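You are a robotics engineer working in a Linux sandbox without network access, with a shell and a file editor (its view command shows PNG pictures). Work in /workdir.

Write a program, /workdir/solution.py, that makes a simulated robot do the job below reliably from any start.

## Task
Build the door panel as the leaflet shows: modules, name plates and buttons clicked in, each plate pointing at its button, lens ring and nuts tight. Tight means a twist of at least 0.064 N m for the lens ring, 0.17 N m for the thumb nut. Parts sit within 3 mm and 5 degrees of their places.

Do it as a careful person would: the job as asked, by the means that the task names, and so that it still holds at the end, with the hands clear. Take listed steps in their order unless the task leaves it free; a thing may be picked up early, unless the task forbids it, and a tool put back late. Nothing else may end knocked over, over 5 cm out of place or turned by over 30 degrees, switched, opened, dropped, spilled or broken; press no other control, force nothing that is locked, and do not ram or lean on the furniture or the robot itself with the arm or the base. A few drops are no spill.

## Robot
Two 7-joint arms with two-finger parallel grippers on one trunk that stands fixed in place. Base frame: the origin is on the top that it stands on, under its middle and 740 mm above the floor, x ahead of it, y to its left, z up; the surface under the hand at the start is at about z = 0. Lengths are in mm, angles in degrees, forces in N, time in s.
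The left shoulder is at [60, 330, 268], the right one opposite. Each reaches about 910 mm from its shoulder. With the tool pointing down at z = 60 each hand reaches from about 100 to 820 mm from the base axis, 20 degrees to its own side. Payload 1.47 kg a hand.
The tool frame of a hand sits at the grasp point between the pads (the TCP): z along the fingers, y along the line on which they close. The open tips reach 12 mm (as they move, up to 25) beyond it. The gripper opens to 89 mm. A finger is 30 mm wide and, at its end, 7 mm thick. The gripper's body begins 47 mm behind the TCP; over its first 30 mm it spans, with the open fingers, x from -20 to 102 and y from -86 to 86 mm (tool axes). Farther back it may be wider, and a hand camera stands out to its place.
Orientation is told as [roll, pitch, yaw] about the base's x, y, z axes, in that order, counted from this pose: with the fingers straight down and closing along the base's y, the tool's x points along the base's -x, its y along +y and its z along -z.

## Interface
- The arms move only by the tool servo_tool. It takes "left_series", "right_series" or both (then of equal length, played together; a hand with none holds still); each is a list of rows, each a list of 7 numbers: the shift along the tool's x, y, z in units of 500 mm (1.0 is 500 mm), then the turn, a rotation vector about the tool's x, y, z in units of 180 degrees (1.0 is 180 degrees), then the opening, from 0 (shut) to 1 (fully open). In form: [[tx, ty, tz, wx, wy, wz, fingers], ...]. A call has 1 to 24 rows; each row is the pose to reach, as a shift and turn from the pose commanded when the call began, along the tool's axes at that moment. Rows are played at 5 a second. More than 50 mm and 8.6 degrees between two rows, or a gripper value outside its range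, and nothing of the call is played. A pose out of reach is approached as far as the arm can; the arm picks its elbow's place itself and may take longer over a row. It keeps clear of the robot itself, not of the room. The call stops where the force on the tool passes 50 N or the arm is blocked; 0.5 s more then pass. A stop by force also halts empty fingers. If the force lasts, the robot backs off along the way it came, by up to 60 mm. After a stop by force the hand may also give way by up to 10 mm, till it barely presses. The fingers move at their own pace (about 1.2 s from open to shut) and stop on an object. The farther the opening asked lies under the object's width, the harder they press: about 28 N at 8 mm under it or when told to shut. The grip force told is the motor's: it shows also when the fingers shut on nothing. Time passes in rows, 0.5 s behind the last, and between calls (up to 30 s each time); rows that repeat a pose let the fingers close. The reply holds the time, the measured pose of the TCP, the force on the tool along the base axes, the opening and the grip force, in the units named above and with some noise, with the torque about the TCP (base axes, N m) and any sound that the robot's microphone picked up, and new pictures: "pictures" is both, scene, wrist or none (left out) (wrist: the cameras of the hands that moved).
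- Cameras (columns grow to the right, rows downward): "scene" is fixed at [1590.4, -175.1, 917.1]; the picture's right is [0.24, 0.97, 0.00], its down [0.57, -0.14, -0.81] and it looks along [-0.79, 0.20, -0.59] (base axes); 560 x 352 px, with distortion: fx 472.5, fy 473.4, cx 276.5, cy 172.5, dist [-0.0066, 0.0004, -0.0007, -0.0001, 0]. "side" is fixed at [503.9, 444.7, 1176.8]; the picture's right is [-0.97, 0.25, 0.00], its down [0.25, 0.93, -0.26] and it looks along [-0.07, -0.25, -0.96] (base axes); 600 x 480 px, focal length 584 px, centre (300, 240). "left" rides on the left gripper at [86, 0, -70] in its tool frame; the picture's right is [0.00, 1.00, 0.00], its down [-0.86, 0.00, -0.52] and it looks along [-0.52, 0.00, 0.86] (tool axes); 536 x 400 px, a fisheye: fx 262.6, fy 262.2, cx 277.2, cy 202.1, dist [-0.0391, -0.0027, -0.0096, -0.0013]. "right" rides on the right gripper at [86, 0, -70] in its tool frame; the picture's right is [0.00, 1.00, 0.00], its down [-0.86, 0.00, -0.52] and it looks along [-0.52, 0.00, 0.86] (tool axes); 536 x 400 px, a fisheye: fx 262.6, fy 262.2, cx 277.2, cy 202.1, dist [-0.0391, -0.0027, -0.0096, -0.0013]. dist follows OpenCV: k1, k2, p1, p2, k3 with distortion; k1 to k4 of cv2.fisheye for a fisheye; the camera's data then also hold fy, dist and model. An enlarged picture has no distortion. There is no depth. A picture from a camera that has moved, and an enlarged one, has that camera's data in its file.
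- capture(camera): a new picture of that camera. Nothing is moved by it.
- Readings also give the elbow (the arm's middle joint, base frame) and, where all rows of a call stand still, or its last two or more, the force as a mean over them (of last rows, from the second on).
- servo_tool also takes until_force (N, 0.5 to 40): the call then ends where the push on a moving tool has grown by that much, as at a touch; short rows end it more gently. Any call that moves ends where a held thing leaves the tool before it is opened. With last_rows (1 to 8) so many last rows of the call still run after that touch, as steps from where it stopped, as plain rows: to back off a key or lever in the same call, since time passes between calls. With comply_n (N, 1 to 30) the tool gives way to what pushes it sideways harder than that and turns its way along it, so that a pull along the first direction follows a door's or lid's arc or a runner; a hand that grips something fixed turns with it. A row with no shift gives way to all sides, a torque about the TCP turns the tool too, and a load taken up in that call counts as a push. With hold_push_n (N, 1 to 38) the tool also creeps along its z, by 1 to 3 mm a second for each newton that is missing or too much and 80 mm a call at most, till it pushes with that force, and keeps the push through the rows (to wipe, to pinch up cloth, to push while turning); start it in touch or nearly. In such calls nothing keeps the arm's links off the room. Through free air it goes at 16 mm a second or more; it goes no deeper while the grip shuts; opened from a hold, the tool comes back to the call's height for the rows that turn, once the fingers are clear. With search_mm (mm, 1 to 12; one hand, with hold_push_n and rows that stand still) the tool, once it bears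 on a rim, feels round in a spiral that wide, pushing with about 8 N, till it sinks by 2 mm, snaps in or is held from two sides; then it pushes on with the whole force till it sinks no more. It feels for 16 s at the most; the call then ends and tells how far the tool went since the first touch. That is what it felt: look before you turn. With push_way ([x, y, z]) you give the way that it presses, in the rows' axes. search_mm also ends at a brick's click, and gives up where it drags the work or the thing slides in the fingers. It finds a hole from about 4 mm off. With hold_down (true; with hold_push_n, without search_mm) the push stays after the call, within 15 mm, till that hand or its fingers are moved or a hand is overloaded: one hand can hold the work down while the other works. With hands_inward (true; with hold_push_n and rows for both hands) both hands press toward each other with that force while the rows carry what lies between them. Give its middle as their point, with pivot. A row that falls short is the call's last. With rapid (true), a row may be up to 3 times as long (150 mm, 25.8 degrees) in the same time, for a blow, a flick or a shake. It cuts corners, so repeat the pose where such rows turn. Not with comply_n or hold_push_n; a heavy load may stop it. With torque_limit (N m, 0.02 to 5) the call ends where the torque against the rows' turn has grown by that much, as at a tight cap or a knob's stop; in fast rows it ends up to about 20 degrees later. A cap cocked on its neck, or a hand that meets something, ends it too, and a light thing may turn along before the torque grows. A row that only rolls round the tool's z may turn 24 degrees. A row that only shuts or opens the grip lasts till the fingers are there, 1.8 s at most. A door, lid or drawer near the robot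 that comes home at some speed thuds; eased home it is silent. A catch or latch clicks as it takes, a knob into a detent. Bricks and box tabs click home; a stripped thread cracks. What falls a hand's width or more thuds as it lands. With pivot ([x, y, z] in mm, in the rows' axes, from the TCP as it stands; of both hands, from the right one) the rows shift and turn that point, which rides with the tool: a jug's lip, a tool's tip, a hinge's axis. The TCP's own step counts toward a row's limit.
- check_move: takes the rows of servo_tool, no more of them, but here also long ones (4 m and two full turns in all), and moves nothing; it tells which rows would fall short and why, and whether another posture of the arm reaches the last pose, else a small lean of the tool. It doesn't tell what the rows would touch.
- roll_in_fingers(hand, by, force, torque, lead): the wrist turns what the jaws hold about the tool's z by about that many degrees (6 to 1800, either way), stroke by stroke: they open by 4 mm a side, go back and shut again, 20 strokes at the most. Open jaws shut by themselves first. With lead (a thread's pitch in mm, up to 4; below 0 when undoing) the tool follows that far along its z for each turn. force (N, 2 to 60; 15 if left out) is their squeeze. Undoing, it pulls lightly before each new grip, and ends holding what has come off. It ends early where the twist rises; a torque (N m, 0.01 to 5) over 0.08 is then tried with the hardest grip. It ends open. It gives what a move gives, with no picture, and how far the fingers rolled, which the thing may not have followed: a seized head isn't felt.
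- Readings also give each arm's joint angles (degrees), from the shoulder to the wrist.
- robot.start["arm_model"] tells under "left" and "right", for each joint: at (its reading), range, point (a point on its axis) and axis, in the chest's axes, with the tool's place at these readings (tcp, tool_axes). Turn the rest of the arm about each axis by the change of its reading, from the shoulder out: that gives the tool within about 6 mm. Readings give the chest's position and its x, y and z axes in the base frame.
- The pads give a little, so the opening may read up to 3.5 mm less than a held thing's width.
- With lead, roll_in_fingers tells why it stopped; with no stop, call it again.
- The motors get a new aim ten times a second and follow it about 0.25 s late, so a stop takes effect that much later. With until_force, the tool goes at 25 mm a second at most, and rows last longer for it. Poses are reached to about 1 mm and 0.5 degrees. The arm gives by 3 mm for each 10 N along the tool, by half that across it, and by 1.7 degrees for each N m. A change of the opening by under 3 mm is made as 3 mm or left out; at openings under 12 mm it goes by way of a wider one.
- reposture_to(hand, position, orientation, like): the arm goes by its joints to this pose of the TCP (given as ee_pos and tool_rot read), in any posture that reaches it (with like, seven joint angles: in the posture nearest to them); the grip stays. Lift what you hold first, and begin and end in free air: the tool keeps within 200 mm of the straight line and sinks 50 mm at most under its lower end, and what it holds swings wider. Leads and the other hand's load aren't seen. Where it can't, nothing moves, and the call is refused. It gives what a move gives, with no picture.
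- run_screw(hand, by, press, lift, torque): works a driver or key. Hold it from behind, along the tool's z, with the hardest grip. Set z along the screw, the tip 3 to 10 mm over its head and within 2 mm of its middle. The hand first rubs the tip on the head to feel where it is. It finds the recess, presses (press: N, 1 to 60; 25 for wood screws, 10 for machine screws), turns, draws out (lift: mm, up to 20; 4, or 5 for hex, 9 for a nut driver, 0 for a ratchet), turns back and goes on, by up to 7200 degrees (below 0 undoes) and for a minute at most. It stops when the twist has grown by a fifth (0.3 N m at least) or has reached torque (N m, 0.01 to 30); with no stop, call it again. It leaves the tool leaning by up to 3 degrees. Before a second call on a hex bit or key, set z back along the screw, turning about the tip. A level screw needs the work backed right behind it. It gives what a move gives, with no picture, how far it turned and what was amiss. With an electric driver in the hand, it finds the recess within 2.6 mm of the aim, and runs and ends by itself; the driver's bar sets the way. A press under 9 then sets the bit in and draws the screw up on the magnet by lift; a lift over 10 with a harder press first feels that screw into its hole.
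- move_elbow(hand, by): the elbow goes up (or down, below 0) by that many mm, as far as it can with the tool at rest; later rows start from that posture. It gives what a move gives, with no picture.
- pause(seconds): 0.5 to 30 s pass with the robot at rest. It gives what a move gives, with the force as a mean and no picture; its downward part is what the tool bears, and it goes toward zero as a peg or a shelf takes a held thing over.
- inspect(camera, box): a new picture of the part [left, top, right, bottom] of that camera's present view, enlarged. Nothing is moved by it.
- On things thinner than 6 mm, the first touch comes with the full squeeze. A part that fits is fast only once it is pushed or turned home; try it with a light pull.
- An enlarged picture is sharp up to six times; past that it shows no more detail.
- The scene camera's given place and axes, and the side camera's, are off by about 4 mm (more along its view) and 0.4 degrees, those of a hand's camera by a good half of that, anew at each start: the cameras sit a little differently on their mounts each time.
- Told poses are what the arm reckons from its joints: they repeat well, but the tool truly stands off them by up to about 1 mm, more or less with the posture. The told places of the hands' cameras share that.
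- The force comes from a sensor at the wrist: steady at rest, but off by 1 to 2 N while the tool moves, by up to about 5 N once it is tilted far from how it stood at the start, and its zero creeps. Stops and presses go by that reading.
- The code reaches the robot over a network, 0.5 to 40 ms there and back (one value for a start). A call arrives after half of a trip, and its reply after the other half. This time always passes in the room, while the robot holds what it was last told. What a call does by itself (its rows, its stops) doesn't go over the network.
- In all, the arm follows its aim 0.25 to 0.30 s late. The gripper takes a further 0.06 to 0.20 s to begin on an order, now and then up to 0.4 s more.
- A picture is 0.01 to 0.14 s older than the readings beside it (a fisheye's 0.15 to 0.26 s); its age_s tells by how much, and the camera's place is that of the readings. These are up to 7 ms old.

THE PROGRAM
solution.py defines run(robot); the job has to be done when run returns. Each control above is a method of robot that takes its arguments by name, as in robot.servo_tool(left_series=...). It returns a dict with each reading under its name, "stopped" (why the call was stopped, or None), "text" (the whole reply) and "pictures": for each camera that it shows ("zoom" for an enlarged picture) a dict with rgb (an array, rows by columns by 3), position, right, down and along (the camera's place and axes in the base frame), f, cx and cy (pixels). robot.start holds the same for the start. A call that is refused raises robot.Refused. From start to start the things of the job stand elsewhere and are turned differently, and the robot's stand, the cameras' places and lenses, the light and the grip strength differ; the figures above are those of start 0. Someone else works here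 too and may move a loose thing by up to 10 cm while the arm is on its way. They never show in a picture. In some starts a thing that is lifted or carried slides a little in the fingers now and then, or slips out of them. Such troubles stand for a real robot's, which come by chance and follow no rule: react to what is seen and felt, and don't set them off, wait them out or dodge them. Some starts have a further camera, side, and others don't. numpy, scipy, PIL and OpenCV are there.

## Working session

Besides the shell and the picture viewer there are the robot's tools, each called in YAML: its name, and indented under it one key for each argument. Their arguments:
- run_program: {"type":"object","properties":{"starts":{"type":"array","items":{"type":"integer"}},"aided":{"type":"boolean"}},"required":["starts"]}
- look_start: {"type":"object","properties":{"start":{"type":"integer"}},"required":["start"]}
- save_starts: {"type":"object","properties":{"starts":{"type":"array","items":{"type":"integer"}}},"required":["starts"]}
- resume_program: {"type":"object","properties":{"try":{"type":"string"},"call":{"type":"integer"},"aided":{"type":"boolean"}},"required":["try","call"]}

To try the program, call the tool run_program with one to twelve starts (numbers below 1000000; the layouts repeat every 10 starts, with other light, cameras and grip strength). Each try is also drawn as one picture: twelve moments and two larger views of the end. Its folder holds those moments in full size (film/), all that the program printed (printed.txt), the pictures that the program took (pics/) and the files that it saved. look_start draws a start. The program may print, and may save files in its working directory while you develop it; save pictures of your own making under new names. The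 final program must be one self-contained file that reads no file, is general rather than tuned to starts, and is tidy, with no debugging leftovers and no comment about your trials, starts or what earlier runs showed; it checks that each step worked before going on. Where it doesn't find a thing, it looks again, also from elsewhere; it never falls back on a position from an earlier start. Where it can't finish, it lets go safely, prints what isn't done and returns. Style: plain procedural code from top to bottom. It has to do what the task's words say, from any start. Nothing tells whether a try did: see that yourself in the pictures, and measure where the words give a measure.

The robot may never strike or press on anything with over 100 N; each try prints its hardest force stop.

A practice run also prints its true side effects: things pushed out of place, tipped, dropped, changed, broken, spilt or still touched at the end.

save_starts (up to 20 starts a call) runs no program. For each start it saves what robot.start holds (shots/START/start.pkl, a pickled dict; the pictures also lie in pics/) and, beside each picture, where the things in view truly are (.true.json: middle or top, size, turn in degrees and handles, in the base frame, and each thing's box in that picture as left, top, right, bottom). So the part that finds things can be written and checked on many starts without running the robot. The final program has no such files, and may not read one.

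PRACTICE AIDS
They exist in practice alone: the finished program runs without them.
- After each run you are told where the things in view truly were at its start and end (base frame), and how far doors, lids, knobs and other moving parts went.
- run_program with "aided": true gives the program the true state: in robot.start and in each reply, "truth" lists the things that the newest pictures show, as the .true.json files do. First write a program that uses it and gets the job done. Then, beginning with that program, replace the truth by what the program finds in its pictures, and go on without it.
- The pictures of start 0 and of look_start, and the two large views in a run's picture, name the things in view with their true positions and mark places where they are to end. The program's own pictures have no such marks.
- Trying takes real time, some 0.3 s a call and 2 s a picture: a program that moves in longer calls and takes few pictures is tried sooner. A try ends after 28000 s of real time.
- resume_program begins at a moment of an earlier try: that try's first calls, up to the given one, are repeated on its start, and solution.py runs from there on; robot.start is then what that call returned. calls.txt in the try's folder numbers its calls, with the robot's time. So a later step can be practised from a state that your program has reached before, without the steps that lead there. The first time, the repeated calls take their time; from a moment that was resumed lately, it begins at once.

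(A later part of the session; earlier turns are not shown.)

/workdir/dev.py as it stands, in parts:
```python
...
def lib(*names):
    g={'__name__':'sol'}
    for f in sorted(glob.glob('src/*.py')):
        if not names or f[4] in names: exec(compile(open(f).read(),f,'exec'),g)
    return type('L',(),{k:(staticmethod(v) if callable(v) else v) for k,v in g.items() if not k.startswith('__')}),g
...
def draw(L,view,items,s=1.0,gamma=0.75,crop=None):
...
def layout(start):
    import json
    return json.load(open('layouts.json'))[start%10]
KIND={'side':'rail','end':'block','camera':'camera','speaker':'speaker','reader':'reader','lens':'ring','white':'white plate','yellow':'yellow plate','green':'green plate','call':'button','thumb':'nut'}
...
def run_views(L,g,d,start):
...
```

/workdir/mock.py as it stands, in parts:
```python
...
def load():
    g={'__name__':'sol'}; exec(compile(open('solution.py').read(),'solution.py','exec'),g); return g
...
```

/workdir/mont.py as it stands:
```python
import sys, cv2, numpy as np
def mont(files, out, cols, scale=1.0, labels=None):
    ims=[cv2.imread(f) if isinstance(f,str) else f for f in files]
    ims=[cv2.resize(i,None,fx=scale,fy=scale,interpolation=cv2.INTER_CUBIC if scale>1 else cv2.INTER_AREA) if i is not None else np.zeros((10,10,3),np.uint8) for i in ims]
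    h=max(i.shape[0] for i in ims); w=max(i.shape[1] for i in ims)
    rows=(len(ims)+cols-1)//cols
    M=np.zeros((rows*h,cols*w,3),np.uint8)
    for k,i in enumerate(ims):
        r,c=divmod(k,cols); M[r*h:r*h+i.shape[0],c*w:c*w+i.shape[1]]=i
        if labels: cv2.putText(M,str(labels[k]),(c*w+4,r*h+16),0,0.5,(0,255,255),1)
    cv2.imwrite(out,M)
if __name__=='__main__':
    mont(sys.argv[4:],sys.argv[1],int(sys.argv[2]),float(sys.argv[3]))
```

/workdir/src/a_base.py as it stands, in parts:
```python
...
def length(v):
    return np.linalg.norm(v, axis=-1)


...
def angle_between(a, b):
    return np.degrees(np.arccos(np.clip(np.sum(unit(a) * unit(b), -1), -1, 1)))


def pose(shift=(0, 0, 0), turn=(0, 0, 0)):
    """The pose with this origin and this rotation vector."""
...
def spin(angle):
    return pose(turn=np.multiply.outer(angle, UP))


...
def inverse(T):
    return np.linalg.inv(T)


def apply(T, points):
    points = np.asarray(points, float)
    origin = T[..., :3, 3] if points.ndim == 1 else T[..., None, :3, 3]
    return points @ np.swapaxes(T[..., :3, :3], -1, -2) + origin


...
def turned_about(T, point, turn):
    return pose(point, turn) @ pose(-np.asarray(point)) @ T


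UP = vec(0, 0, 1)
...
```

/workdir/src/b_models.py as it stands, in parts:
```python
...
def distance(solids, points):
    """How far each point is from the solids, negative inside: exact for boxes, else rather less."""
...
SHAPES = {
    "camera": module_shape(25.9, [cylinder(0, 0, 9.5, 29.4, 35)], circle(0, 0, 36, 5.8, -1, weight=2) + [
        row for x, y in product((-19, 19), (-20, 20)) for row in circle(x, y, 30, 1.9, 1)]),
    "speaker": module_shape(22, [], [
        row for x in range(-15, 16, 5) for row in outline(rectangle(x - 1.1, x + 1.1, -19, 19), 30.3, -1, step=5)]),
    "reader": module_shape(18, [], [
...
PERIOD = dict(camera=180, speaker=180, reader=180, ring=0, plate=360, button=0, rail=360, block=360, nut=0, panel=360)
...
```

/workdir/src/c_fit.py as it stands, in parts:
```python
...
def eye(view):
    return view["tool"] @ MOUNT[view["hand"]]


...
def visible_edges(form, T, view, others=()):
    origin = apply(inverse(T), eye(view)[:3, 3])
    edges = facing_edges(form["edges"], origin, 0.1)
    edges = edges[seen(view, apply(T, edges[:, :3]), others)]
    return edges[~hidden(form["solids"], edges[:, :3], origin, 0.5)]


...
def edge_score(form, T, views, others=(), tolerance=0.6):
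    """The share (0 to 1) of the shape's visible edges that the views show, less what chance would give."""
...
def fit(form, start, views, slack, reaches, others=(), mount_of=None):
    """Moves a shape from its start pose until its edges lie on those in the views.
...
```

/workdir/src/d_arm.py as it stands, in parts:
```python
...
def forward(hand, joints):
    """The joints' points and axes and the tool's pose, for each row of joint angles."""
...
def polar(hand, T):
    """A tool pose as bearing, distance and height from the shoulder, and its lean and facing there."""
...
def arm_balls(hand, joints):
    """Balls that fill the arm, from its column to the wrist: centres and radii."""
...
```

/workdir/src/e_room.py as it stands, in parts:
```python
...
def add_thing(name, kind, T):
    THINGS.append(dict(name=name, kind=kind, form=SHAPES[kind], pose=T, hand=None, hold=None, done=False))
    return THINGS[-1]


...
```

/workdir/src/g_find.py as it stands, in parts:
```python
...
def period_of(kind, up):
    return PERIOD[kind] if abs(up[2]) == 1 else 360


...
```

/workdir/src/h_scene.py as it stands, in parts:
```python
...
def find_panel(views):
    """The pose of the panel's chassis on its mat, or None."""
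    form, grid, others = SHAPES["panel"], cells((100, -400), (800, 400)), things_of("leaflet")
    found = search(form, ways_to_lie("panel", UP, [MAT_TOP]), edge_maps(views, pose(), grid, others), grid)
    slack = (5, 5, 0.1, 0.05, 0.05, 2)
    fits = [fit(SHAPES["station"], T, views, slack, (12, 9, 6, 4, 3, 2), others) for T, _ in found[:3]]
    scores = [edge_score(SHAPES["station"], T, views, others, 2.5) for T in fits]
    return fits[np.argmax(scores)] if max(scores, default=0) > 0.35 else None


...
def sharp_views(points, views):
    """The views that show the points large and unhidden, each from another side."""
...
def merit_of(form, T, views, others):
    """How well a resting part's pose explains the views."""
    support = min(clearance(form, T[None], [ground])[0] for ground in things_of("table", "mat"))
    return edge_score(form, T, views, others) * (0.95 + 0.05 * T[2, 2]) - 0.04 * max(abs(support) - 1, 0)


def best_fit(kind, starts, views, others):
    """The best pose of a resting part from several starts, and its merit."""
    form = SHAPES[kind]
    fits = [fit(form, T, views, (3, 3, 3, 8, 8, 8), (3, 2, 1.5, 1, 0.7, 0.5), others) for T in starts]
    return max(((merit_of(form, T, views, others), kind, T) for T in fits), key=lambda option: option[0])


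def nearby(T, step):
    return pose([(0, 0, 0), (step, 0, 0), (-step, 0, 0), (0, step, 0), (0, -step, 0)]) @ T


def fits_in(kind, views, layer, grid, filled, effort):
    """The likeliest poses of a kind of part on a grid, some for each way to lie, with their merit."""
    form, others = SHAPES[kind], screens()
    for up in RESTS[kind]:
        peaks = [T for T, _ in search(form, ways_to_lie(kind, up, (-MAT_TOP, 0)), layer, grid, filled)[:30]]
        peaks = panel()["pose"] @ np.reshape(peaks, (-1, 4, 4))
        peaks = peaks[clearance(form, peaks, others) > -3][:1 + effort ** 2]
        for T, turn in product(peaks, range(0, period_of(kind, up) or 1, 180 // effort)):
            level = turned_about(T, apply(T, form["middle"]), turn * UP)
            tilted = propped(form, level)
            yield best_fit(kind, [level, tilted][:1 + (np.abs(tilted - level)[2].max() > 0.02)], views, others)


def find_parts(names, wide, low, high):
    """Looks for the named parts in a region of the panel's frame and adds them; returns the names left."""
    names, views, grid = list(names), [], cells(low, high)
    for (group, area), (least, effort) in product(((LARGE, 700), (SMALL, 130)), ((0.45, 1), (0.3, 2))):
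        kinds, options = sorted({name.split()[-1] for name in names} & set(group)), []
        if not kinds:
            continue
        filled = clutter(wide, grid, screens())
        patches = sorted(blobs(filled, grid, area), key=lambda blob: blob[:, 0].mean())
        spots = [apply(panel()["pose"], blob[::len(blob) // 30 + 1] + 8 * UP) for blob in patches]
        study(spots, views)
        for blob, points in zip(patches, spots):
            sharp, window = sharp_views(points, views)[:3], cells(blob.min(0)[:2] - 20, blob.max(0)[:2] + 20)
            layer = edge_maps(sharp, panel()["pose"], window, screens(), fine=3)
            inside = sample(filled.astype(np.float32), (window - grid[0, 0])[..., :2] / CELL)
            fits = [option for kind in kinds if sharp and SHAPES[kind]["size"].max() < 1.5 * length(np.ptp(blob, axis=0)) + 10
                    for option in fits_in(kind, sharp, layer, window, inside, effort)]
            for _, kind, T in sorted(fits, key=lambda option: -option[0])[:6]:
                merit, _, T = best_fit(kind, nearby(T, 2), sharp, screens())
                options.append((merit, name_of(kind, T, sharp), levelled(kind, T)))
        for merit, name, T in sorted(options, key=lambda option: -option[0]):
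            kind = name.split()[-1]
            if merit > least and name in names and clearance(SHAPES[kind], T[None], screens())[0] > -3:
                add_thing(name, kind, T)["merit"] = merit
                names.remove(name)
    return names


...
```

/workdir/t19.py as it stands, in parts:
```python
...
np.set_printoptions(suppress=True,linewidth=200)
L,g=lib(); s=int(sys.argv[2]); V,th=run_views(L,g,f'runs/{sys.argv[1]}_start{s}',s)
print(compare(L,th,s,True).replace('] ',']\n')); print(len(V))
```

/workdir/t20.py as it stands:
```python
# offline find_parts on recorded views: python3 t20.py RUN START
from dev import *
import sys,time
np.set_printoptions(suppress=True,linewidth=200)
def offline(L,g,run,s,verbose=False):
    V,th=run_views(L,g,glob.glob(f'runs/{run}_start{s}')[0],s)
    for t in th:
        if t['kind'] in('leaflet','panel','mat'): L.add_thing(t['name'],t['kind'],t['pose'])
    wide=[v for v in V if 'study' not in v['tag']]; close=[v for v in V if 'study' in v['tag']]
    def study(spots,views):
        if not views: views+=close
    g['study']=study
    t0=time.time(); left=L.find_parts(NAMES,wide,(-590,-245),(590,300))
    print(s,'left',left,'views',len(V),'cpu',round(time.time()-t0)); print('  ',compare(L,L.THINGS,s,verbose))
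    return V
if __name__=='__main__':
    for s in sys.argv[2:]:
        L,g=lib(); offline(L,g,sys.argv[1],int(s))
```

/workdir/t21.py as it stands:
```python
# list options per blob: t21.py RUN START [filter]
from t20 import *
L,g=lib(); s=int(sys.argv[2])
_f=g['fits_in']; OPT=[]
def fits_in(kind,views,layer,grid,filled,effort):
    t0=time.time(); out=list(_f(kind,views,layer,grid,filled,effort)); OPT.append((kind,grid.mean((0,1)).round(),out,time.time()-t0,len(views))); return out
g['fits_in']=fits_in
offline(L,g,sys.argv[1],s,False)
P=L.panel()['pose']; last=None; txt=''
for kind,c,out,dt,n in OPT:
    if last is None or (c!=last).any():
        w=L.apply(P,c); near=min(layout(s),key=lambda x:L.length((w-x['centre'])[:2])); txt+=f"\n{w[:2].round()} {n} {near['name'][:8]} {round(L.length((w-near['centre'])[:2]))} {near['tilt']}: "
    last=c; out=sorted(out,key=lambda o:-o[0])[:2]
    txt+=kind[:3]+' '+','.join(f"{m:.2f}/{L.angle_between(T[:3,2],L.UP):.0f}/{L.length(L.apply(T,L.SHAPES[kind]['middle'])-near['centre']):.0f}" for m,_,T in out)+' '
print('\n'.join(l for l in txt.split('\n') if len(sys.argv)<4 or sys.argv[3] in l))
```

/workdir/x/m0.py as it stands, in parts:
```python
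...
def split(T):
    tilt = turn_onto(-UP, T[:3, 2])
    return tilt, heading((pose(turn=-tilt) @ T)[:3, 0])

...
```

```bash
cd /workdir && cat > t26.py <<'E'
from dev import *
np.set_printoptions(suppress=True,linewidth=200)
C={34:[[-27.1,22.4,-0.3,102.5,14.6,83.1,-13.9]],36:[[59.1,58.9,-62.9,127.0,-18.7,-25.0,49.7],[1.3,29.3,1.4,115.4,-123.9,26.1,116.4],[-3.2,34.7,22.1,95.3,-41.4,39.0,29.7]],37:[[7.6,55.0,2.8,52.1,10.2,68.0,-6.0]],39:[[-9.0,37.3,21.4,81.5,-14.4,65.1,8.3]]}
for s,Q in C.items():
    L,g=lib(); V,th=run_views(L,g,f'runs/020_start{s}',s); lf=[t for t in th if t['kind']=='leaflet'][0]['pose']
    def room(q):
        b,r=L.arm_balls('right',np.array([q])); d=L.distance(L.SHAPES['leaflet']['solids'],L.apply(L.inverse(lf),b))[0]-r; return f"{d.min():.0f}@{d.argmin()}"
    print('==',s,[(room(q),L.polar('right',L.forward('right',np.array([q]))[2][0]).round().tolist()) for q in Q])
    last=None
    for v in V:
        if v['hand']=='right' and v['joints']!=last: print('  ',v['time'],v['tag'][:22],np.round(v['joints']).astype(int),room(v['joints']),L.polar('right',v['tool']).round().astype(int)); last=v['joints']
E
python3 t26.py; ls runs/020_start36; sed -n 1,400p runs/020_start36/calls.txt | grep -n reposture
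```

```text
== 34 [('2@7', [-20.0, 445.0, 139.0, 18.0, 25.0, 1.0])]
   35.6 overview<<genexpr><sur [ 22 -16  17 111   6  72  -4] 39@7 [ 43 450 382   0 -13   0]
   38.6 overview<<genexpr><sur [35  4 -5 93  0 69  0] 40@0 [ 30 556 379   0 -15   0]
   40.5 overview<<genexpr><sur [ 27   0 -11 100   0  58  -1] 40@0 [ 17 566 374   0 -21   0]
   42.2 overview<<genexpr><sur [ 23  -2 -14 107  -4  48   2] 40@7 [  7 576 368  -2 -28   1]
   44.2 overview<<genexpr><sur [ 24   5 -12  89 -18  77   2] 40@0 [  5 544 391 -17 -12   7]
   45.9 overview<<genexpr><sur [ 27 -19 -15 114 -10  72   6] 40@0 [  7 433 382  -3 -13   2]
   47.8 overview<<genexpr><sur [ 32 -34  -7 126  -5  75   5] 40@0 [ 22 354 382   0 -13   0]
   49.5 overview<<genexpr><sur [ 37 -44  -3 127  -2  93   3] 40@0 [ 31 260 393   0  -4   0]
   61.4 calibrate<run<<module> [ 21  -2  10 121   2  60  82] 37@7 [ 32 457 212   1   0 -83]
   64.7 calibrate<run<<module> [ 19  -3   6 123   0  61   0] 35@7 [ 25 444 212   0   1   0]
   66.6 calibrate<run<<module> [ 30  -9  17 129   3  61  -3] 40@0 [ 47 413 211   0   1   0]
   71.0 calibrate<run<<module> [ 44  -5  -4 125  -2  60 -82] 40@0 [ 40 437 212  -1   0  83]
   108.5 study<find_parts<run [16 35 -9 83  6 63 -3] 24@8 [  9 620 140   0   1   0]
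   110.7 study<find_parts<run [ -5  27   1 104  39  49 -33] 14@7 [  4 593 117  28 -11  -2]
   113.2 study<find_parts<run [  8   6 -13 123 -11  65  12] 25@7 [-11 418 144 -13  12  -1]
   115.4 study<find_parts<run [-12  24 -18 102  20  85 -19] 10@7 [-20 445 139  19  25   1]
   118.6 study<find_parts<run [ -7   9   9 121  -1  51   1] 13@7 [  2 480 142   0   1   0]
   120.8 study<find_parts<run [  1  -1  13 148 -72  29  70] 19@7 [  7 429 101 -26 -25   1]
   123.2 study<find_parts<run [  0  28  21  95 -11  60   7] 18@7 [ 17 581 140   0   1   0]
   126.5 study<find_parts<run [-10  14  19 130  62  25 -59] 11@7 [ 13 528 102  25 -26  -2]
   219.8 study<find_parts<run [ -6  26  -4  96  14  72 -11] 14@7 [ -4 528 143  13  12   0]
== 36 [('7@10', [-0.0, 616.0, 67.0, -21.0, -49.0, 3.0]), ('4@7', [-0.0, 617.0, 67.0, -21.0, -49.0, 3.0]), ('-1@8', [12.0, 665.0, 122.0, -12.0, -20.0, 1.0])]
   35.3 overview<<genexpr><sur [ 21 -17  18 112   6  72  -5] 22@7 [ 43 448 382   0 -13   0]
   38.2 overview<<genexpr><sur [34  4 -4 92  0 69  0] 25@0 [ 30 555 380   0 -15   0]
   40.0 overview<<genexpr><sur [ 27   0 -10 100   0  58   0] 25@0 [ 17 566 373   0 -22   0]
   41.6 overview<<genexpr><sur [ 22  -2 -13 106  -4  48   2] 23@7 [  8 576 368  -2 -28   1]
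   43.5 overview<<genexpr><sur [ 23   5 -12  89 -18  77   2] 25@7 [  5 543 390 -17 -12   7]
   45.0 overview<<genexpr><sur [ 26 -19 -14 114 -10  72   6] 25@0 [  7 434 382  -4 -13   1]
   46.9 overview<<genexpr><sur [ 32 -34  -7 126  -5  76   4] 25@0 [ 22 354 382   0 -13   0]
   48.5 overview<<genexpr><sur [ 36 -44  -3 127  -2  92   3] 25@0 [ 31 260 393   0  -5   0]
   60.2 calibrate<run<<module> [ 20  -2  11 122   2  60  82] 21@7 [ 32 455 212   1   0 -83]
   63.5 calibrate<run<<module> [ 18  -4   7 123   0  61   0] 19@7 [ 25 441 212   0   1   0]
   65.3 calibrate<run<<module> [ 29  -9  18 129   3  61  -2] 25@0 [ 47 414 212   0   1   0]
   69.6 calibrate<run<<module> [ 43  -5  -2 126  -1  60 -82] 25@0 [ 40 434 212  -1   0  83]
   104.0 study<find_parts<run [ 13  32 -14 100 -12  31  12] 9@8 [ -1 658 121 -12 -20   1]
   106.0 study<find_parts<run [ 59  59 -63 127 -19 -25  50] 7@10 [  0 616  67 -21 -49   3]
   110.9 study<find_parts<run [ -3  35  22  95 -41  39  30] -1@8 [ 12 665 121 -12 -20   1]
   114.7 study<find_parts<run [ -5  29  16 118   0  -1  32] -1@7 [ 11 644 103   6 -35 -36]
   119.1 study<find_parts<run [ 58  15 -42 126 -10  32  12] 25@0 [ 13 524 128 -14 -13   1]
   122.8 study<find_parts<run [ 13  -6  -4 140 -27  57  30] 15@7 [ -3 368 135 -23   4  -2]
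   127.2 study<find_parts<run [  0 -16   0 153 -15  33 115] 3@7 [  -2  378  137   -8  -11 -100]
   132.0 study<find_parts<run [ 15  35  16  78 -10  69   5] 7@8 [ 26 625 172   0   1   0]
   134.9 study<find_parts<run [ 25  10   1 132  -1  12   0] 25@0 [ 26 556 140   0 -27   0]
== 37 [('16@9', [12.0, 719.0, 132.0, 11.0, -6.0, -1.0])]
   34.8 overview<<genexpr><sur [ 22 -17  18 112   6  72  -5] 46@0 [ 43 449 382   0 -13   0]
   37.7 overview<<genexpr><sur [34  3 -5 93  0 69  0] 46@0 [ 30 555 380   0 -15   0]
   39.4 overview<<genexpr><sur [ 27   0 -10 100   0  58   0] 46@0 [ 17 565 373   0 -22   0]
   41.0 overview<<genexpr><sur [ 22  -2 -14 106  -4  48   2] 46@0 [  8 577 368  -2 -28   1]
   42.8 overview<<genexpr><sur [ 24   5 -12  89 -18  77   2] 46@0 [  5 543 391 -17 -12   7]
   44.5 overview<<genexpr><sur [ 26 -19 -14 114 -10  72   6] 46@0 [  7 434 382  -3 -13   2]
   46.3 overview<<genexpr><sur [ 32 -35  -7 126  -4  75   4] 46@0 [ 22 353 382   0 -13   0]
   47.9 overview<<genexpr><sur [ 37 -44  -3 127  -2  92   3] 46@0 [ 31 260 393   0  -4   0]
   60.5 calibrate<run<<module> [ 26   6  12 113   0  62  83] 46@0 [ 38 494 212   1   0 -83]
   63.8 calibrate<run<<module> [ 20   3  12 116  -1  62   1] 46@0 [ 32 476 212   0   1   0]
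   65.7 calibrate<run<<module> [ 30   2  22 118  -1  62   0] 46@0 [ 52 467 212   0   1   0]
   70.1 calibrate<run<<module> [ 25   5  22 115  -3  61 -81] 46@0 [ 46 487 212  -1   0  83]
   104.5 study<find_parts<run [ 8 55  3 52 10 68 -6] 16@9 [ 13 719 132  11  -6  -1]
   106.8 study<find_parts<run [ 36  50 -16  69 -20  56  16] 37@10 [ 18 706 115 -27 -11   3]
   109.9 study<find_parts<run [ 12  32   9  89 -13  60   9] 43@8 [ 16 610 137  -7  -1   1]
   111.7 study<find_parts<run [10 55 13 50 -4 74  1] 17@9 [ 18 700 138   7  -1  -1]
   113.8 study<find_parts<run [ 33  42  -2  80 -34  55  25] 46@0 [ 24 677 115 -28 -12   3]
   115.9 study<find_parts<run [  8  16   5 112  -2  53   2] 46@0 [ 12 518 139   0   1   0]
   118.0 study<find_parts<run [ 22  49   2  59 -17  98   9] 31@9 [ 16 569 138 -19  24   0]
   205.2 study<find_parts<run [ 13  20   0 105   0  56   0] 46@0 [ 12 546 139   0   1   0]
   207.5 study<find_parts<run [ -8  16   6 121  42  45 -39] 35@7 [  7 519 116  28 -11  -1]
   230.7 study<find_parts<run [ 26  34  33  88 -17  79  11] 46@0 [ 51 540 145   0  15   0]
== 39 [('4@8', [7.0, 624.0, 140.0, -0.0, 1.0, -0.0])]
   36.6 overview<<genexpr><sur [ 22 -16  17 111   6  72  -5] 29@0 [ 43 449 383   0 -13   0]
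   39.6 overview<<genexpr><sur [32  4 -2 93  0 69  0] 29@0 [ 30 556 379   0 -15   0]
   41.5 overview<<genexpr><sur [ 25   0  -8 100   0  59   0] 29@0 [ 17 567 374   0 -21   0]
   43.2 overview<<genexpr><sur [ 20  -2 -12 106  -4  48   2] 29@0 [  7 577 368  -2 -28   1]
   45.1 overview<<genexpr><sur [ 22   5 -10  89 -18  77   3] 29@0 [  5 545 391 -17 -12   7]
   47.0 overview<<genexpr><sur [ 27 -19 -14 114 -10  72   6] 29@0 [  7 434 382  -3 -13   2]
   48.9 overview<<genexpr><sur [ 32 -34  -7 126  -5  75   4] 29@0 [ 22 354 383   0 -13   0]
   50.5 overview<<genexpr><sur [ 37 -44  -3 127  -2  92   3] 29@0 [ 31 260 394   0  -5   1]
   63.0 calibrate<run<<module> [ 21  -1  10 121   1  60  82] 29@0 [ 32 458 210   1   0 -83]
   66.4 calibrate<run<<module> [ 18  -3   6 122   0  61   0] 29@0 [ 25 446 212   0   1   0]
   68.5 calibrate<run<<module> [ 29  -8  17 128   2  61  -2] 29@0 [ 47 417 212   0   1   0]
   72.9 calibrate<run<<module> [ 43  -4  -2 125  -1  60 -82] 29@0 [ 40 440 212  -1   0  83]
   109.3 study<find_parts<run [  8  25 -14 103  -8  48   8] 20@7 [ -8 586 133 -12  -6   1]
   111.5 study<find_parts<run [ 46  27 -43 126 -70  27  75] 29@0 [ -5 540  80 -38 -31   3]
   115.7 study<find_parts<run [ -9  37  21  82 -14  65   8] 4@8 [  6 624 140   0   1   0]
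   119.0 study<find_parts<run [ 30  28 -11 104 -34  47  30] 29@0 [ 11 597 117 -28 -11   1]
   120.8 study<find_parts<run [ 20  40   0  78 -14  58   9] 18@8 [ 16 663 133 -12  -5   1]
   123.8 study<find_parts<run [-16  30  25 110  40  23 -40] 1@7 [ 11 626 102  24 -26  -2]
   127.2 study<find_parts<run [ 24  15 -19 114   6  54  -4] 29@0 [  6 511 142   0   1   0]
   130.6 study<find_parts<run [ 20   3  -3 142 -71  28  68] 29@0 [ 11 458 100 -25 -25   1]
   166.5 study<find_parts<run [ 68 -32  16 160  10  53  -8] 29@35 [ 83 277 140   0   1   0]
   169.8 study<find_parts<run [ 76  -4 -25 142  25  70 -37] 29@0 [ 69 299 126  33  15   5]
   231.4 study<find_parts<run [ 20  36  -8  92 -15  34  14] 20@8 [ 10 683 116 -12 -20   1]
   235.1 study<find_parts<run [ -9  33  20 109  60   4 -60] 6@7 [  7 656  90  14 -37  -2]
   239.2 study<find_parts<run [ 49  10 -23 120   5  52  -4] 29@0 [ 27 483 141   0   1   0]
   242.6 study<find_parts<run [ 33  -5  -4 154  42   8 -37] 29@0 [ 25 430 111   7 -25   0]
   265.2 study<find_parts<run [ 25  22  21 102  -7  73   6] 29@0 [ 43 490 146   0  15   0]
calls.txt
film
film.png
pics
printed.txt
shots.pkl
solution.py
things.pkl
3:3 7.0 s reposture_to
4:4 10.4 s reposture_to
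11:11 16.4 s reposture_to
21:21 23.1 s reposture_to
36:36 36.5 s reposture_to
67:67 66.4 s reposture_to
73:73 76.1 s reposture_to
78:78 84.8 s reposture_to
97:97 108.9 s reposture_to
103:103 112.3 s reposture_to
108:108 116.7 s reposture_to
112:112 120.9 s reposture_to
122:122 133.1 s reposture_to
128:128 140.2 s reposture_to
132:132 146.3 s reposture_to
144:144 154.2 s reposture_to
148:148 157.6 s reposture_to
155:155 163.7 s reposture_to
159:159 166.9 s reposture_to
163:163 171.7 s reposture_to
167:167 175.4 s reposture_to
174:174 212.0 s reposture_to
178:178 215.8 s reposture_to
```

```bash
cd /workdir && sed -i 's/max(scores, default=0) > 0.35/max(scores, default=0) > 0.2/' src/h_scene.py && (python3 t21.py 020 32 side > o1.txt & python3 t21.py 020 39 camera > o2.txt; wait; cat o1.txt o2.txt | cut -c1-260)
```

```text
32 left [] views 53 cpu 70
   rea:0.70 spe:0.70 cam:0.69 blo:0.53 rai:0.48[!!d[-0.2 -0.5  0.1] tilt0/0 dy180] blo:0.46 rai:0.47 rin:0.65 whi:0.65 but:0.56 but:0.55 nut:0.55 but:0.54 yel:0.53 gre:0.52 nut:0.47
[655.  72.] 2 side rai 6 0: blo 0.18/1/86,0.18/1/80 cam 0.19/170/72,0.19/90/32 rai 0.48/5/1,0.46/0/1 rea 0.23/175/32,0.20/176/35 spe 0.16/89/27,0.15/174/24 
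[519.  95.] 3 side rai 36 0: blo 0.46/0/85,0.39/180/85 cam 0.18/88/74,0.17/88/74 rai 0.44/0/1,0.23/4/1 rea 0.21/179/70,0.17/91/70 spe 0.20/179/72,0.17/89/65 
[495.  71.] 2 side rai 2 0: rai 0.48/0/2,0.39/2/2 
[732.  22.] 2 side rai 95 0: but 0.22/89/120,0.20/91/119 nut 0.13/91/116,0.11/90/118 pla 0.11/89/66,0.10/90/106 rin 0.12/89/110,0.12/89/114 
39 left [] views 56 cpu 83
   rea:0.73 spe:0.61 rai:0.60 blo:0.53 rai:0.50 cam:0.50[!!d[ 0.1 -0.4 -6.2] tilt179/0 dy1] blo:0.44 rin:0.63 whi:0.63 but:0.60 but:0.56 gre:0.54 nut:0.54 nut:0.53 but:0.52 yel:0.48
[ 602. -272.] 2 camera m 2 0: blo 0.20/90/22,0.20/90/22 cam 0.50/179/6,0.34/3/1 rea 0.48/178/8,0.39/179/9 spe 0.49/178/4,0.42/179/6 
[ 606. -236.] 2 camera m 35 0: but 0.05/179/36,0.05/0/36 nut 0.06/89/37,0.05/90/40 pla 0.13/88/33,0.09/89/34 rin 0.07/88/37,0.07/93/37 
```

```bash
cd /workdir && cat > t22.py <<'E'
# t22.py RUN START x y : found pose (and truth) overlays near a place
from dev import *
import sys
L,g=lib(); s=int(sys.argv[2]); V,th=run_views(L,g,glob.glob(f'runs/{sys.argv[1]}_start{s}')[0],s)
x=min(layout(s),key=lambda x:L.length(np.array(x['centre'][:2])-list(map(float,sys.argv[3:5]))))
name=KIND[x['name'].split()[0]]; kind=name.split()[-1]; form=L.SHAPES[kind]; c=np.array(x['centre']); ims=[]
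T=L.pose(c)@L.spin(x['yaw'])@L.pose(-form['middle']); vs=L.sharp_views(L.apply(T,form['corners']),[v for v in V if 'study' in v['tag']])[:2]
S=L.fit(form,T,vs,(2,2,2,3,3,3),(2,1,.7,.5)); F=min([t for t in th if t['kind']==kind],key=lambda t:L.length(L.apply(t['pose'],form['middle'])-c))['pose']
print(x, L.edge_score(form,S,vs), L.edge_score(form,F,vs))
for Q in (S,F):
  for v in vs:
    k=v['f']/L.length(L.eye(v)[:3,3]-c); z=min(480/L.length(form['size']),9)/k*float(sys.argv[5]) if len(sys.argv)>5 else min(480/L.length(form['size']),9)/k
    ims.append(draw(L,v,[(form,Q)],z,crop=520))
cv2.imwrite('v/a.png',np.vstack([np.hstack(ims[:2]),np.hstack(ims[2:])]))
E
python3 t22.py 020 39 601 -272 && cp v/a.png v/b.png && python3 t22.py 020 32 649 69 1.6
```

```text
{'name': 'camera module', 'centre': [601.0, -271.0, 26.0], 'size': [52.0, 54.0, 36.0], 'yaw': -95.0, 'tilt': 0, 'foot_top_z': [8.0, 44.0]} 0.6902228905068902 0.6311355042531259
{'name': 'side rail', 'centre': [649.0, 69.0, 15.0], 'size': [254.0, 14.0, 30.0], 'yaw': -40.0, 'tilt': 0, 'foot_top_z': [0.0, 30.0]} 0.5081593875006555 0.33275208737694467
```

View /workdir/v/b.png

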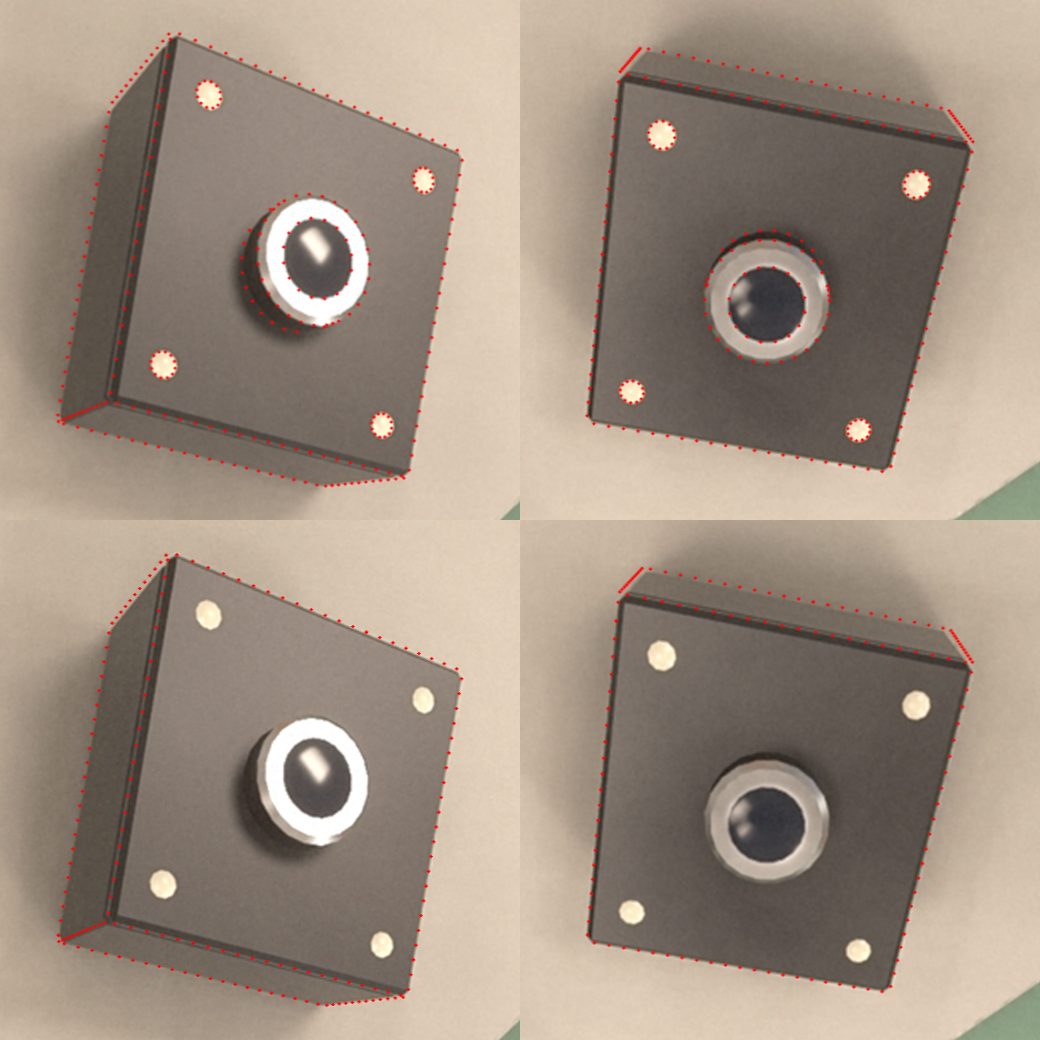

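View /workdir/v/a.png

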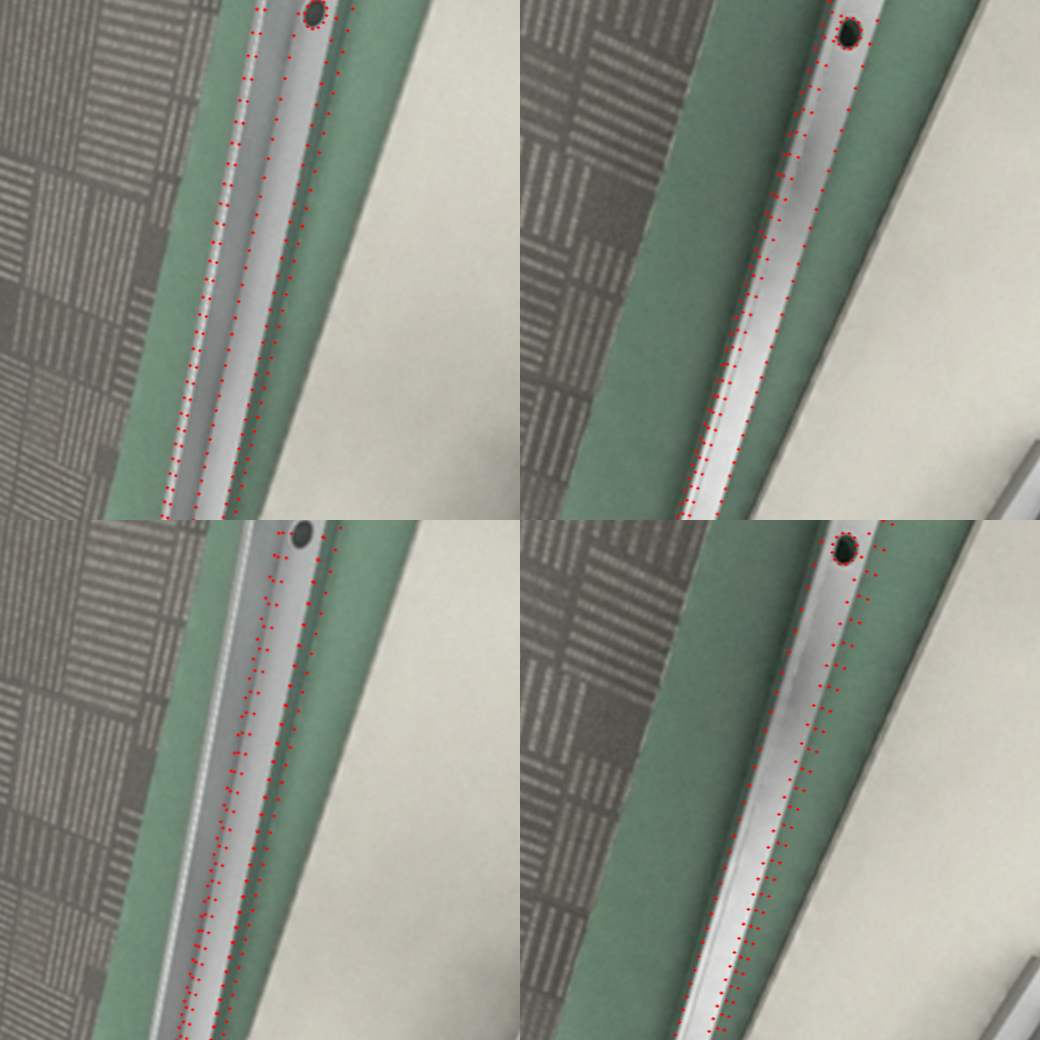

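```bash
cd /workdir && cat > t23.py <<'E'
from dev import *
import sys,time
np.set_printoptions(suppress=True,linewidth=200)
for run,s in (('019',31),('020',32),('020',34),('020',36),('020',37),('020',39)):
  L,g=lib(); V,th=run_views(L,g,f'runs/{run}_start{s}',s); close=[v for v in V if 'study' in v['tag']]
  for t in th:
    if t['kind'] in('leaflet','panel','mat'): L.add_thing(t['name'],t['kind'],t['pose'])
  row=[]
  for t in th:
    if t['kind'] not in('rail','plate'): continue
    form=L.SHAPES[t['kind']]; T=t['pose']; vs=L.sharp_views(L.apply(T,form['corners']),close)[:3]; out=[]
    for turn in (0,180):
        S0=L.turned_about(T,L.apply(T,form['middle']),turn*L.UP); best=[]
        for slack in ((3,3,3,8,8,8),(3,3,3,1,1,8)):
            fits=[L.fit(form,S,vs,slack,(3,2,1.5,1,.7,.5)) for S in L.nearby(S0,2)]
            S=max(fits,key=lambda S:L.edge_score(form,S,vs)); N=sum(L.visible_edges(form,S,v)[:,14].sum() for v in vs)
            best.append(f"{L.edge_score(form,S,vs):.2f}/{L.angle_between(S[:3,2],L.UP):.0f}")
        out.append(' '.join(best)+f" N{N:.0f}")
    print(s,t['name'][:6],len(vs),' | '.join(out))
E
python3 t23.py
```

```text
31 rail 2 0.62/1 0.61/1 N613 | 0.50/4 0.39/1 N538
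31 rail 2 0.56/1 0.56/1 N602 | 0.37/5 0.34/1 N602
31 green  2 0.57/0 0.58/0 N203 | 0.37/1 0.37/0 N195
31 yellow 2 0.53/0 0.53/0 N215 | 0.35/3 0.32/0 N205
31 white  2 0.54/90 0.53/90 N208 | 0.27/90 0.27/90 N186
32 rail 2 0.48/4 0.38/0 N594 | 0.51/0 0.51/0 N614
32 rail 1 0.53/0 0.54/0 N348 | 0.42/1 0.43/0 N274
32 white  3 0.61/21 0.61/21 N283 | 0.13/20 0.14/21 N313
32 yellow 2 0.53/1 0.53/0 N215 | 0.33/2 0.33/0 N205
32 green  2 0.52/1 0.53/0 N193 | 0.30/1 0.30/0 N202
34 rail 1 0.60/0 0.59/0 N338 | 0.40/2 0.36/0 N312
34 rail 2 0.37/15 0.37/15 N631 | 0.23/21 0.21/15 N656
34 white  2 0.53/1 0.53/0 N185 | 0.37/2 0.35/0 N183
34 yellow 2 0.52/1 0.51/0 N218 | 0.32/1 0.32/0 N202
34 green  2 0.51/1 0.50/0 N219 | 0.30/0 0.30/0 N209
36 rail 2 0.48/1 0.48/1 N680 | 0.27/3 0.22/1 N693
36 rail 2 0.43/0 0.43/0 N539 | 0.31/4 0.25/0 N614
36 white  2 0.53/1 0.52/0 N220 | 0.32/1 0.32/0 N218
36 yellow 2 0.51/2 0.50/0 N218 | 0.34/2 0.33/0 N202
36 green  2 0.50/1 0.49/0 N207 | 0.41/3 0.39/0 N194
37 rail 1 0.58/1 0.57/0 N331 | 0.40/4 0.39/0 N309
37 rail 2 0.54/0 0.54/0 N668 | 0.25/2 0.25/0 N694
37 white  2 0.57/1 0.57/0 N219 | 0.34/2 0.33/0 N225
37 yellow 2 0.52/1 0.52/0 N195 | 0.35/1 0.34/0 N191
37 green  2 0.53/1 0.52/0 N219 | 0.28/1 0.28/0 N234
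39 rail 0 0.00/0 0.00/0 N0 | 0.00/0 0.00/0 N0
39 rail 2 0.50/7 0.51/7 N613 | 0.23/3 0.17/7 N681
39 white  2 0.63/16 0.63/16 N192 | 0.15/15 0.14/16 N189
39 green  2 0.54/0 0.54/0 N189 | 0.34/1 0.34/0 N197
39 yellow 2 0.48/1 0.47/0 N206 | 0.29/1 0.29/0 N205
```

```bash
cd /workdir && python3 - <<'E'
p='src/h_scene.py'; s=open(p).read()
a=s.index("def best_fit("); b=s.index("def nearby(")
s=s[:a]+'''def best_fit(kind, starts, views, others, lean=1):
    """The best pose of a resting part from several starts: merit, kind, pose. A level start may lean that much."""
    form, fits = SHAPES[kind], []
    for T in starts:
        plumb = np.abs(T[2, :3]) > 0.999
        slack = (3, 3, 3, *np.where(plumb | ~plumb.any(), 8, lean))
        fits.append(fit(form, T, views, slack, (3, 2, 1.5, 1, 0.7, 0.5), others))
    return max(((merit_of(form, T, views, others), kind, T) for T in fits), key=lambda option: option[0])


'''+s[b:]
s=s.replace('''range(0, period_of(kind, up) or 1, 180 // effort)):''','''{period_of(kind, up) * k / 2 / effort for k in range(2 * effort)}):''')
s=s.replace('''            yield best_fit(kind, [level, tilted][:1 + (np.abs(tilted - level)[2].max() > 0.02)], views, others)''',
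'''            starts = [level, tilted] if np.abs(tilted - level)[2].max() > 0.02 else [level]
            yield best_fit(kind, starts, views, others, effort ** 3)''')
open(p,'w').write(s)
E
(python3 t20.py 020 32 34 36 > o1.txt & (python3 t20.py 020 37 39; python3 t20.py 019 31) > o2.txt; wait; cat o1.txt o2.txt | cut -c1-260)
```

```text
32 left [] views 53 cpu 93
   rea:0.73 spe:0.70 cam:0.69 blo:0.54 blo:0.46 rai:0.46 rai:0.47 rin:0.65 whi:0.65 but:0.56 but:0.56 nut:0.54 yel:0.53 but:0.53 gre:0.53 nut:0.47
34 left [] views 52 cpu 94
   spe:0.76 rea:0.76 blo:0.68 cam:0.62 rai:0.56 blo:0.50 rai:0.36 rin:0.67 but:0.62 nut:0.60 but:0.55 nut:0.54 whi:0.53 yel:0.51 but:0.51 gre:0.50
36 left [] views 56 cpu 113
   rea:0.74 spe:0.73 cam:0.62 blo:0.55 rai:0.48 blo:0.58 rai:0.40 rin:0.64 but:0.59 nut:0.57 but:0.57 nut:0.56 whi:0.52 but:0.51 yel:0.51 gre:0.50
37 left [] views 54 cpu 107
   spe:0.75 rea:0.71 blo:0.64 cam:0.61 blo:0.57 rai:0.56 rai:0.54 but:0.58 but:0.57 whi:0.57 but:0.55 yel:0.53 nut:0.53 gre:0.52 nut:0.51 rin:0.39
39 left [] views 56 cpu 109
   rea:0.72 cam:0.69 spe:0.61 rai:0.60 blo:0.54 rai:0.51 blo:0.41[!!d[-10.6   3.3  -1.1] tilt8/10 dy179] whi:0.63 rin:0.63 but:0.60 but:0.56 gre:0.54 nut:0.53 but:0.52 nut:0.49 yel:0.47
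31 left [] views 52 cpu 95
   rea:0.74 spe:0.72 cam:0.67 blo:0.60 blo:0.60 rai:0.60 rai:0.56 but:0.61 gre:0.58 nut:0.57 but:0.57 yel:0.53 but:0.53 rin:0.52 whi:0.51 nut:0.45
```

```bash
cd /workdir && python3 - <<'E'
p='src/h_scene.py'; s=open(p).read()
s=s.replace('''level = turned_about(T, apply(T, form["middle"]), turn * UP)''','''level = turned_about(T, apply(T, form["middle"] * UP), turn * UP)''')
s=s.replace('''def nearby(T, step):
    return pose([(0, 0, 0), (step, 0, 0), (-step, 0, 0), (0, step, 0), (0, -step, 0)]) @ T
''','''def nearby(kind, T):
    """Poses that a fit may have missed: a little aside, or the other way round."""
    turned = T @ spin(180) if PERIOD[kind] == 360 else T
    return [*pose([(0, 0, 0), (2, 0, 0), (-2, 0, 0), (0, 2, 0), (0, -2, 0)]) @ T, turned]
''').replace("nearby(T, 2)","nearby(kind, T)")
open(p,'w').write(s)
E
python3 t21.py 020 39 "end bl" | cut -c1-260; python3 t22.py 020 39 375 252
```

```text
39 left [] views 56 cpu 98
   rea:0.72 cam:0.69 spe:0.61 rai:0.60 blo:0.54 rai:0.51 blo:0.49 whi:0.63 rin:0.63 but:0.60 but:0.56 gre:0.54 nut:0.53 but:0.52 nut:0.49 yel:0.47
[405. 155.] 2 end bloc 4 0: blo 0.55/0/1,0.54/0/1 cam 0.13/90/15,0.11/90/19 rea 0.22/180/16,0.12/180/25 spe 0.21/180/19,0.21/180/16 
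[377. 255.] 2 end bloc 4 10: blo 0.43/9/2,0.43/9/2 cam 0.10/90/19,0.07/90/18 rea 0.08/90/23,0.04/90/23 spe 0.09/90/21,0.07/90/25 
[378. 254.] 1 end bloc 4 10: blo 0.45/8/2,0.35/7/11 
{'name': 'end block', 'centre': [375.0, 252.0, 17.0], 'size': [41.0, 84.0, 20.0], 'yaw': 167.0, 'tilt': 10, 'foot_top_z': [-1.0, 34.0]} 0.15583498338162838 0.46036064847796
```

```bash
cd /workdir
grep -n "roll_in\|hold_push\|search_mm" x/*.py | cut -c1-220; python3 -c "
from dev import *
L,g=lib(); S=pickle.load(open('shots/0/start.pkl','rb')); print(S['arm_model']['left']['range'],S['arm_model']['right']['range']); print([k for k in S])"; grep -h -i "roll\|heard" runs/012_start1/printed.txt | cut -c1-420 | head -12
```

```text
x/e10.py:7:    r = play(h, [tool(h)] * 3, hold_push_n=5); st(h, f"push"); print("  above seat", (tool(h)[:3, 3] - G[:3, 3]).round(2))
x/e10.py:48:        r = play(h, [tool(h) @ spin(20 * j) for j in range(1, 9)], hold_push_n=3, torque_limit=0.12); st(h, "turn")
x/e10.py:49:        if not r["stopped"]: r = play(h, [tool(h) @ spin(20 * j) for j in range(1, 9)], hold_push_n=3, torque_limit=0.12); st(h, "turn")
x/e7.py:33:            play(h, [tool(h)] * 4, hold_push_n=f); st(h, f"push {f}")
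x/e8.py:12:                r = play(h, [tool(h)] * 4, hold_push_n=f, **extra); st(h, f"push {f}")
x/e8.py:25:    play(h, [tool(h)] * 3, hold_push_n=4); st(h, "push"); print("  above seat", (tool(h)[:3, 3] - G[:3, 3]).round(2))
x/e8.py:28:        r = play(h, [tool(h) @ spin(10 * j) for j in range(1, 7)], hold_push_n=3, torque_limit=0.08); st(h, "turn"); print("  above seat", (tool(h)[:3, 3] - G[:3, 3]).round(2))
x/e9.py:9:        r = play(h, [tool(h)] * 3, hold_push_n=f); st(h, f"push {f}"); print("  above seat", (tool(h)[:3, 3] - G[:3, 3]).round(2))
x/e9.py:19:        r = order("roll_in_fingers", hand=h, by=1440, force=15, torque=0.1, lead=0.75); st(h, "roll"); print({k: v for k, v in r.items() if not k.startswith(("left", "right", "text", "chest"))}, time.time() - 
[[-175.0, 175.0], [-116.0, 118.0], [-175.0, 175.0], [-3.0, 181.0], [-175.0, 175.0], [-95.0, 178.0], [-175.0, 175.0]] [[-175.0, 175.0], [-116.0, 118.0], [-175.0, 175.0], [-3.0, 181.0], [-175.0, 175.0], [-95.0, 178.0], [-175.0, 175.0]]
['stopped', 'text', 'time', 'left_ee_pos', 'left_tool_rot', 'left_wrist_force', 'left_ft_torque', 'left_finger_gap', 'left_grasp_force', 'left_joint angles', 'left_elbow', 'right_ee_pos', 'right_tool_rot', 'right_wrist_force', 'right_ft_torque', 'right_finger_gap', 'right_grasp_force', 'right_joint angles', 'right_elbow', 'chest position', 'chest axes', 'pictures', 'arm_model']
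roll t=204.0 p=[496.4, -72.3, 79.0] rpy=[0.3, -0.2, -162.0] F=[0.0, 0.1, -0.3] T=[-0.01, 0.0, 0.0] gap=40.8 gf=0.0 fingers rolled: 482.0 strokes: 5 stopped: the twist at the wrist rose to the torque asked for
{'stopped': 'the twist at the wrist rose to the torque asked for', 'time': 204.0, 'fingers rolled': 482.0, 'strokes': 5, 'pictures': {}} 69.29249691963196
push 30 t=252.3 p=[381.1, 58.7, 72.3] rpy=[-0.3, 0.0, -135.3] F=[-11.3, 8.1, 29.2] T=[0.22, 0.3, 0.06] gap=17.9 gf=27.5 heard: snap
push 25 t=276.7 p=[360.9, 38.9, 70.0] rpy=[0.3, -0.5, -135.4] F=[-6.1, 7.8, 22.0] T=[0.21, 0.23, 0.02] gap=16.0 gf=24.6 heard: snap
```

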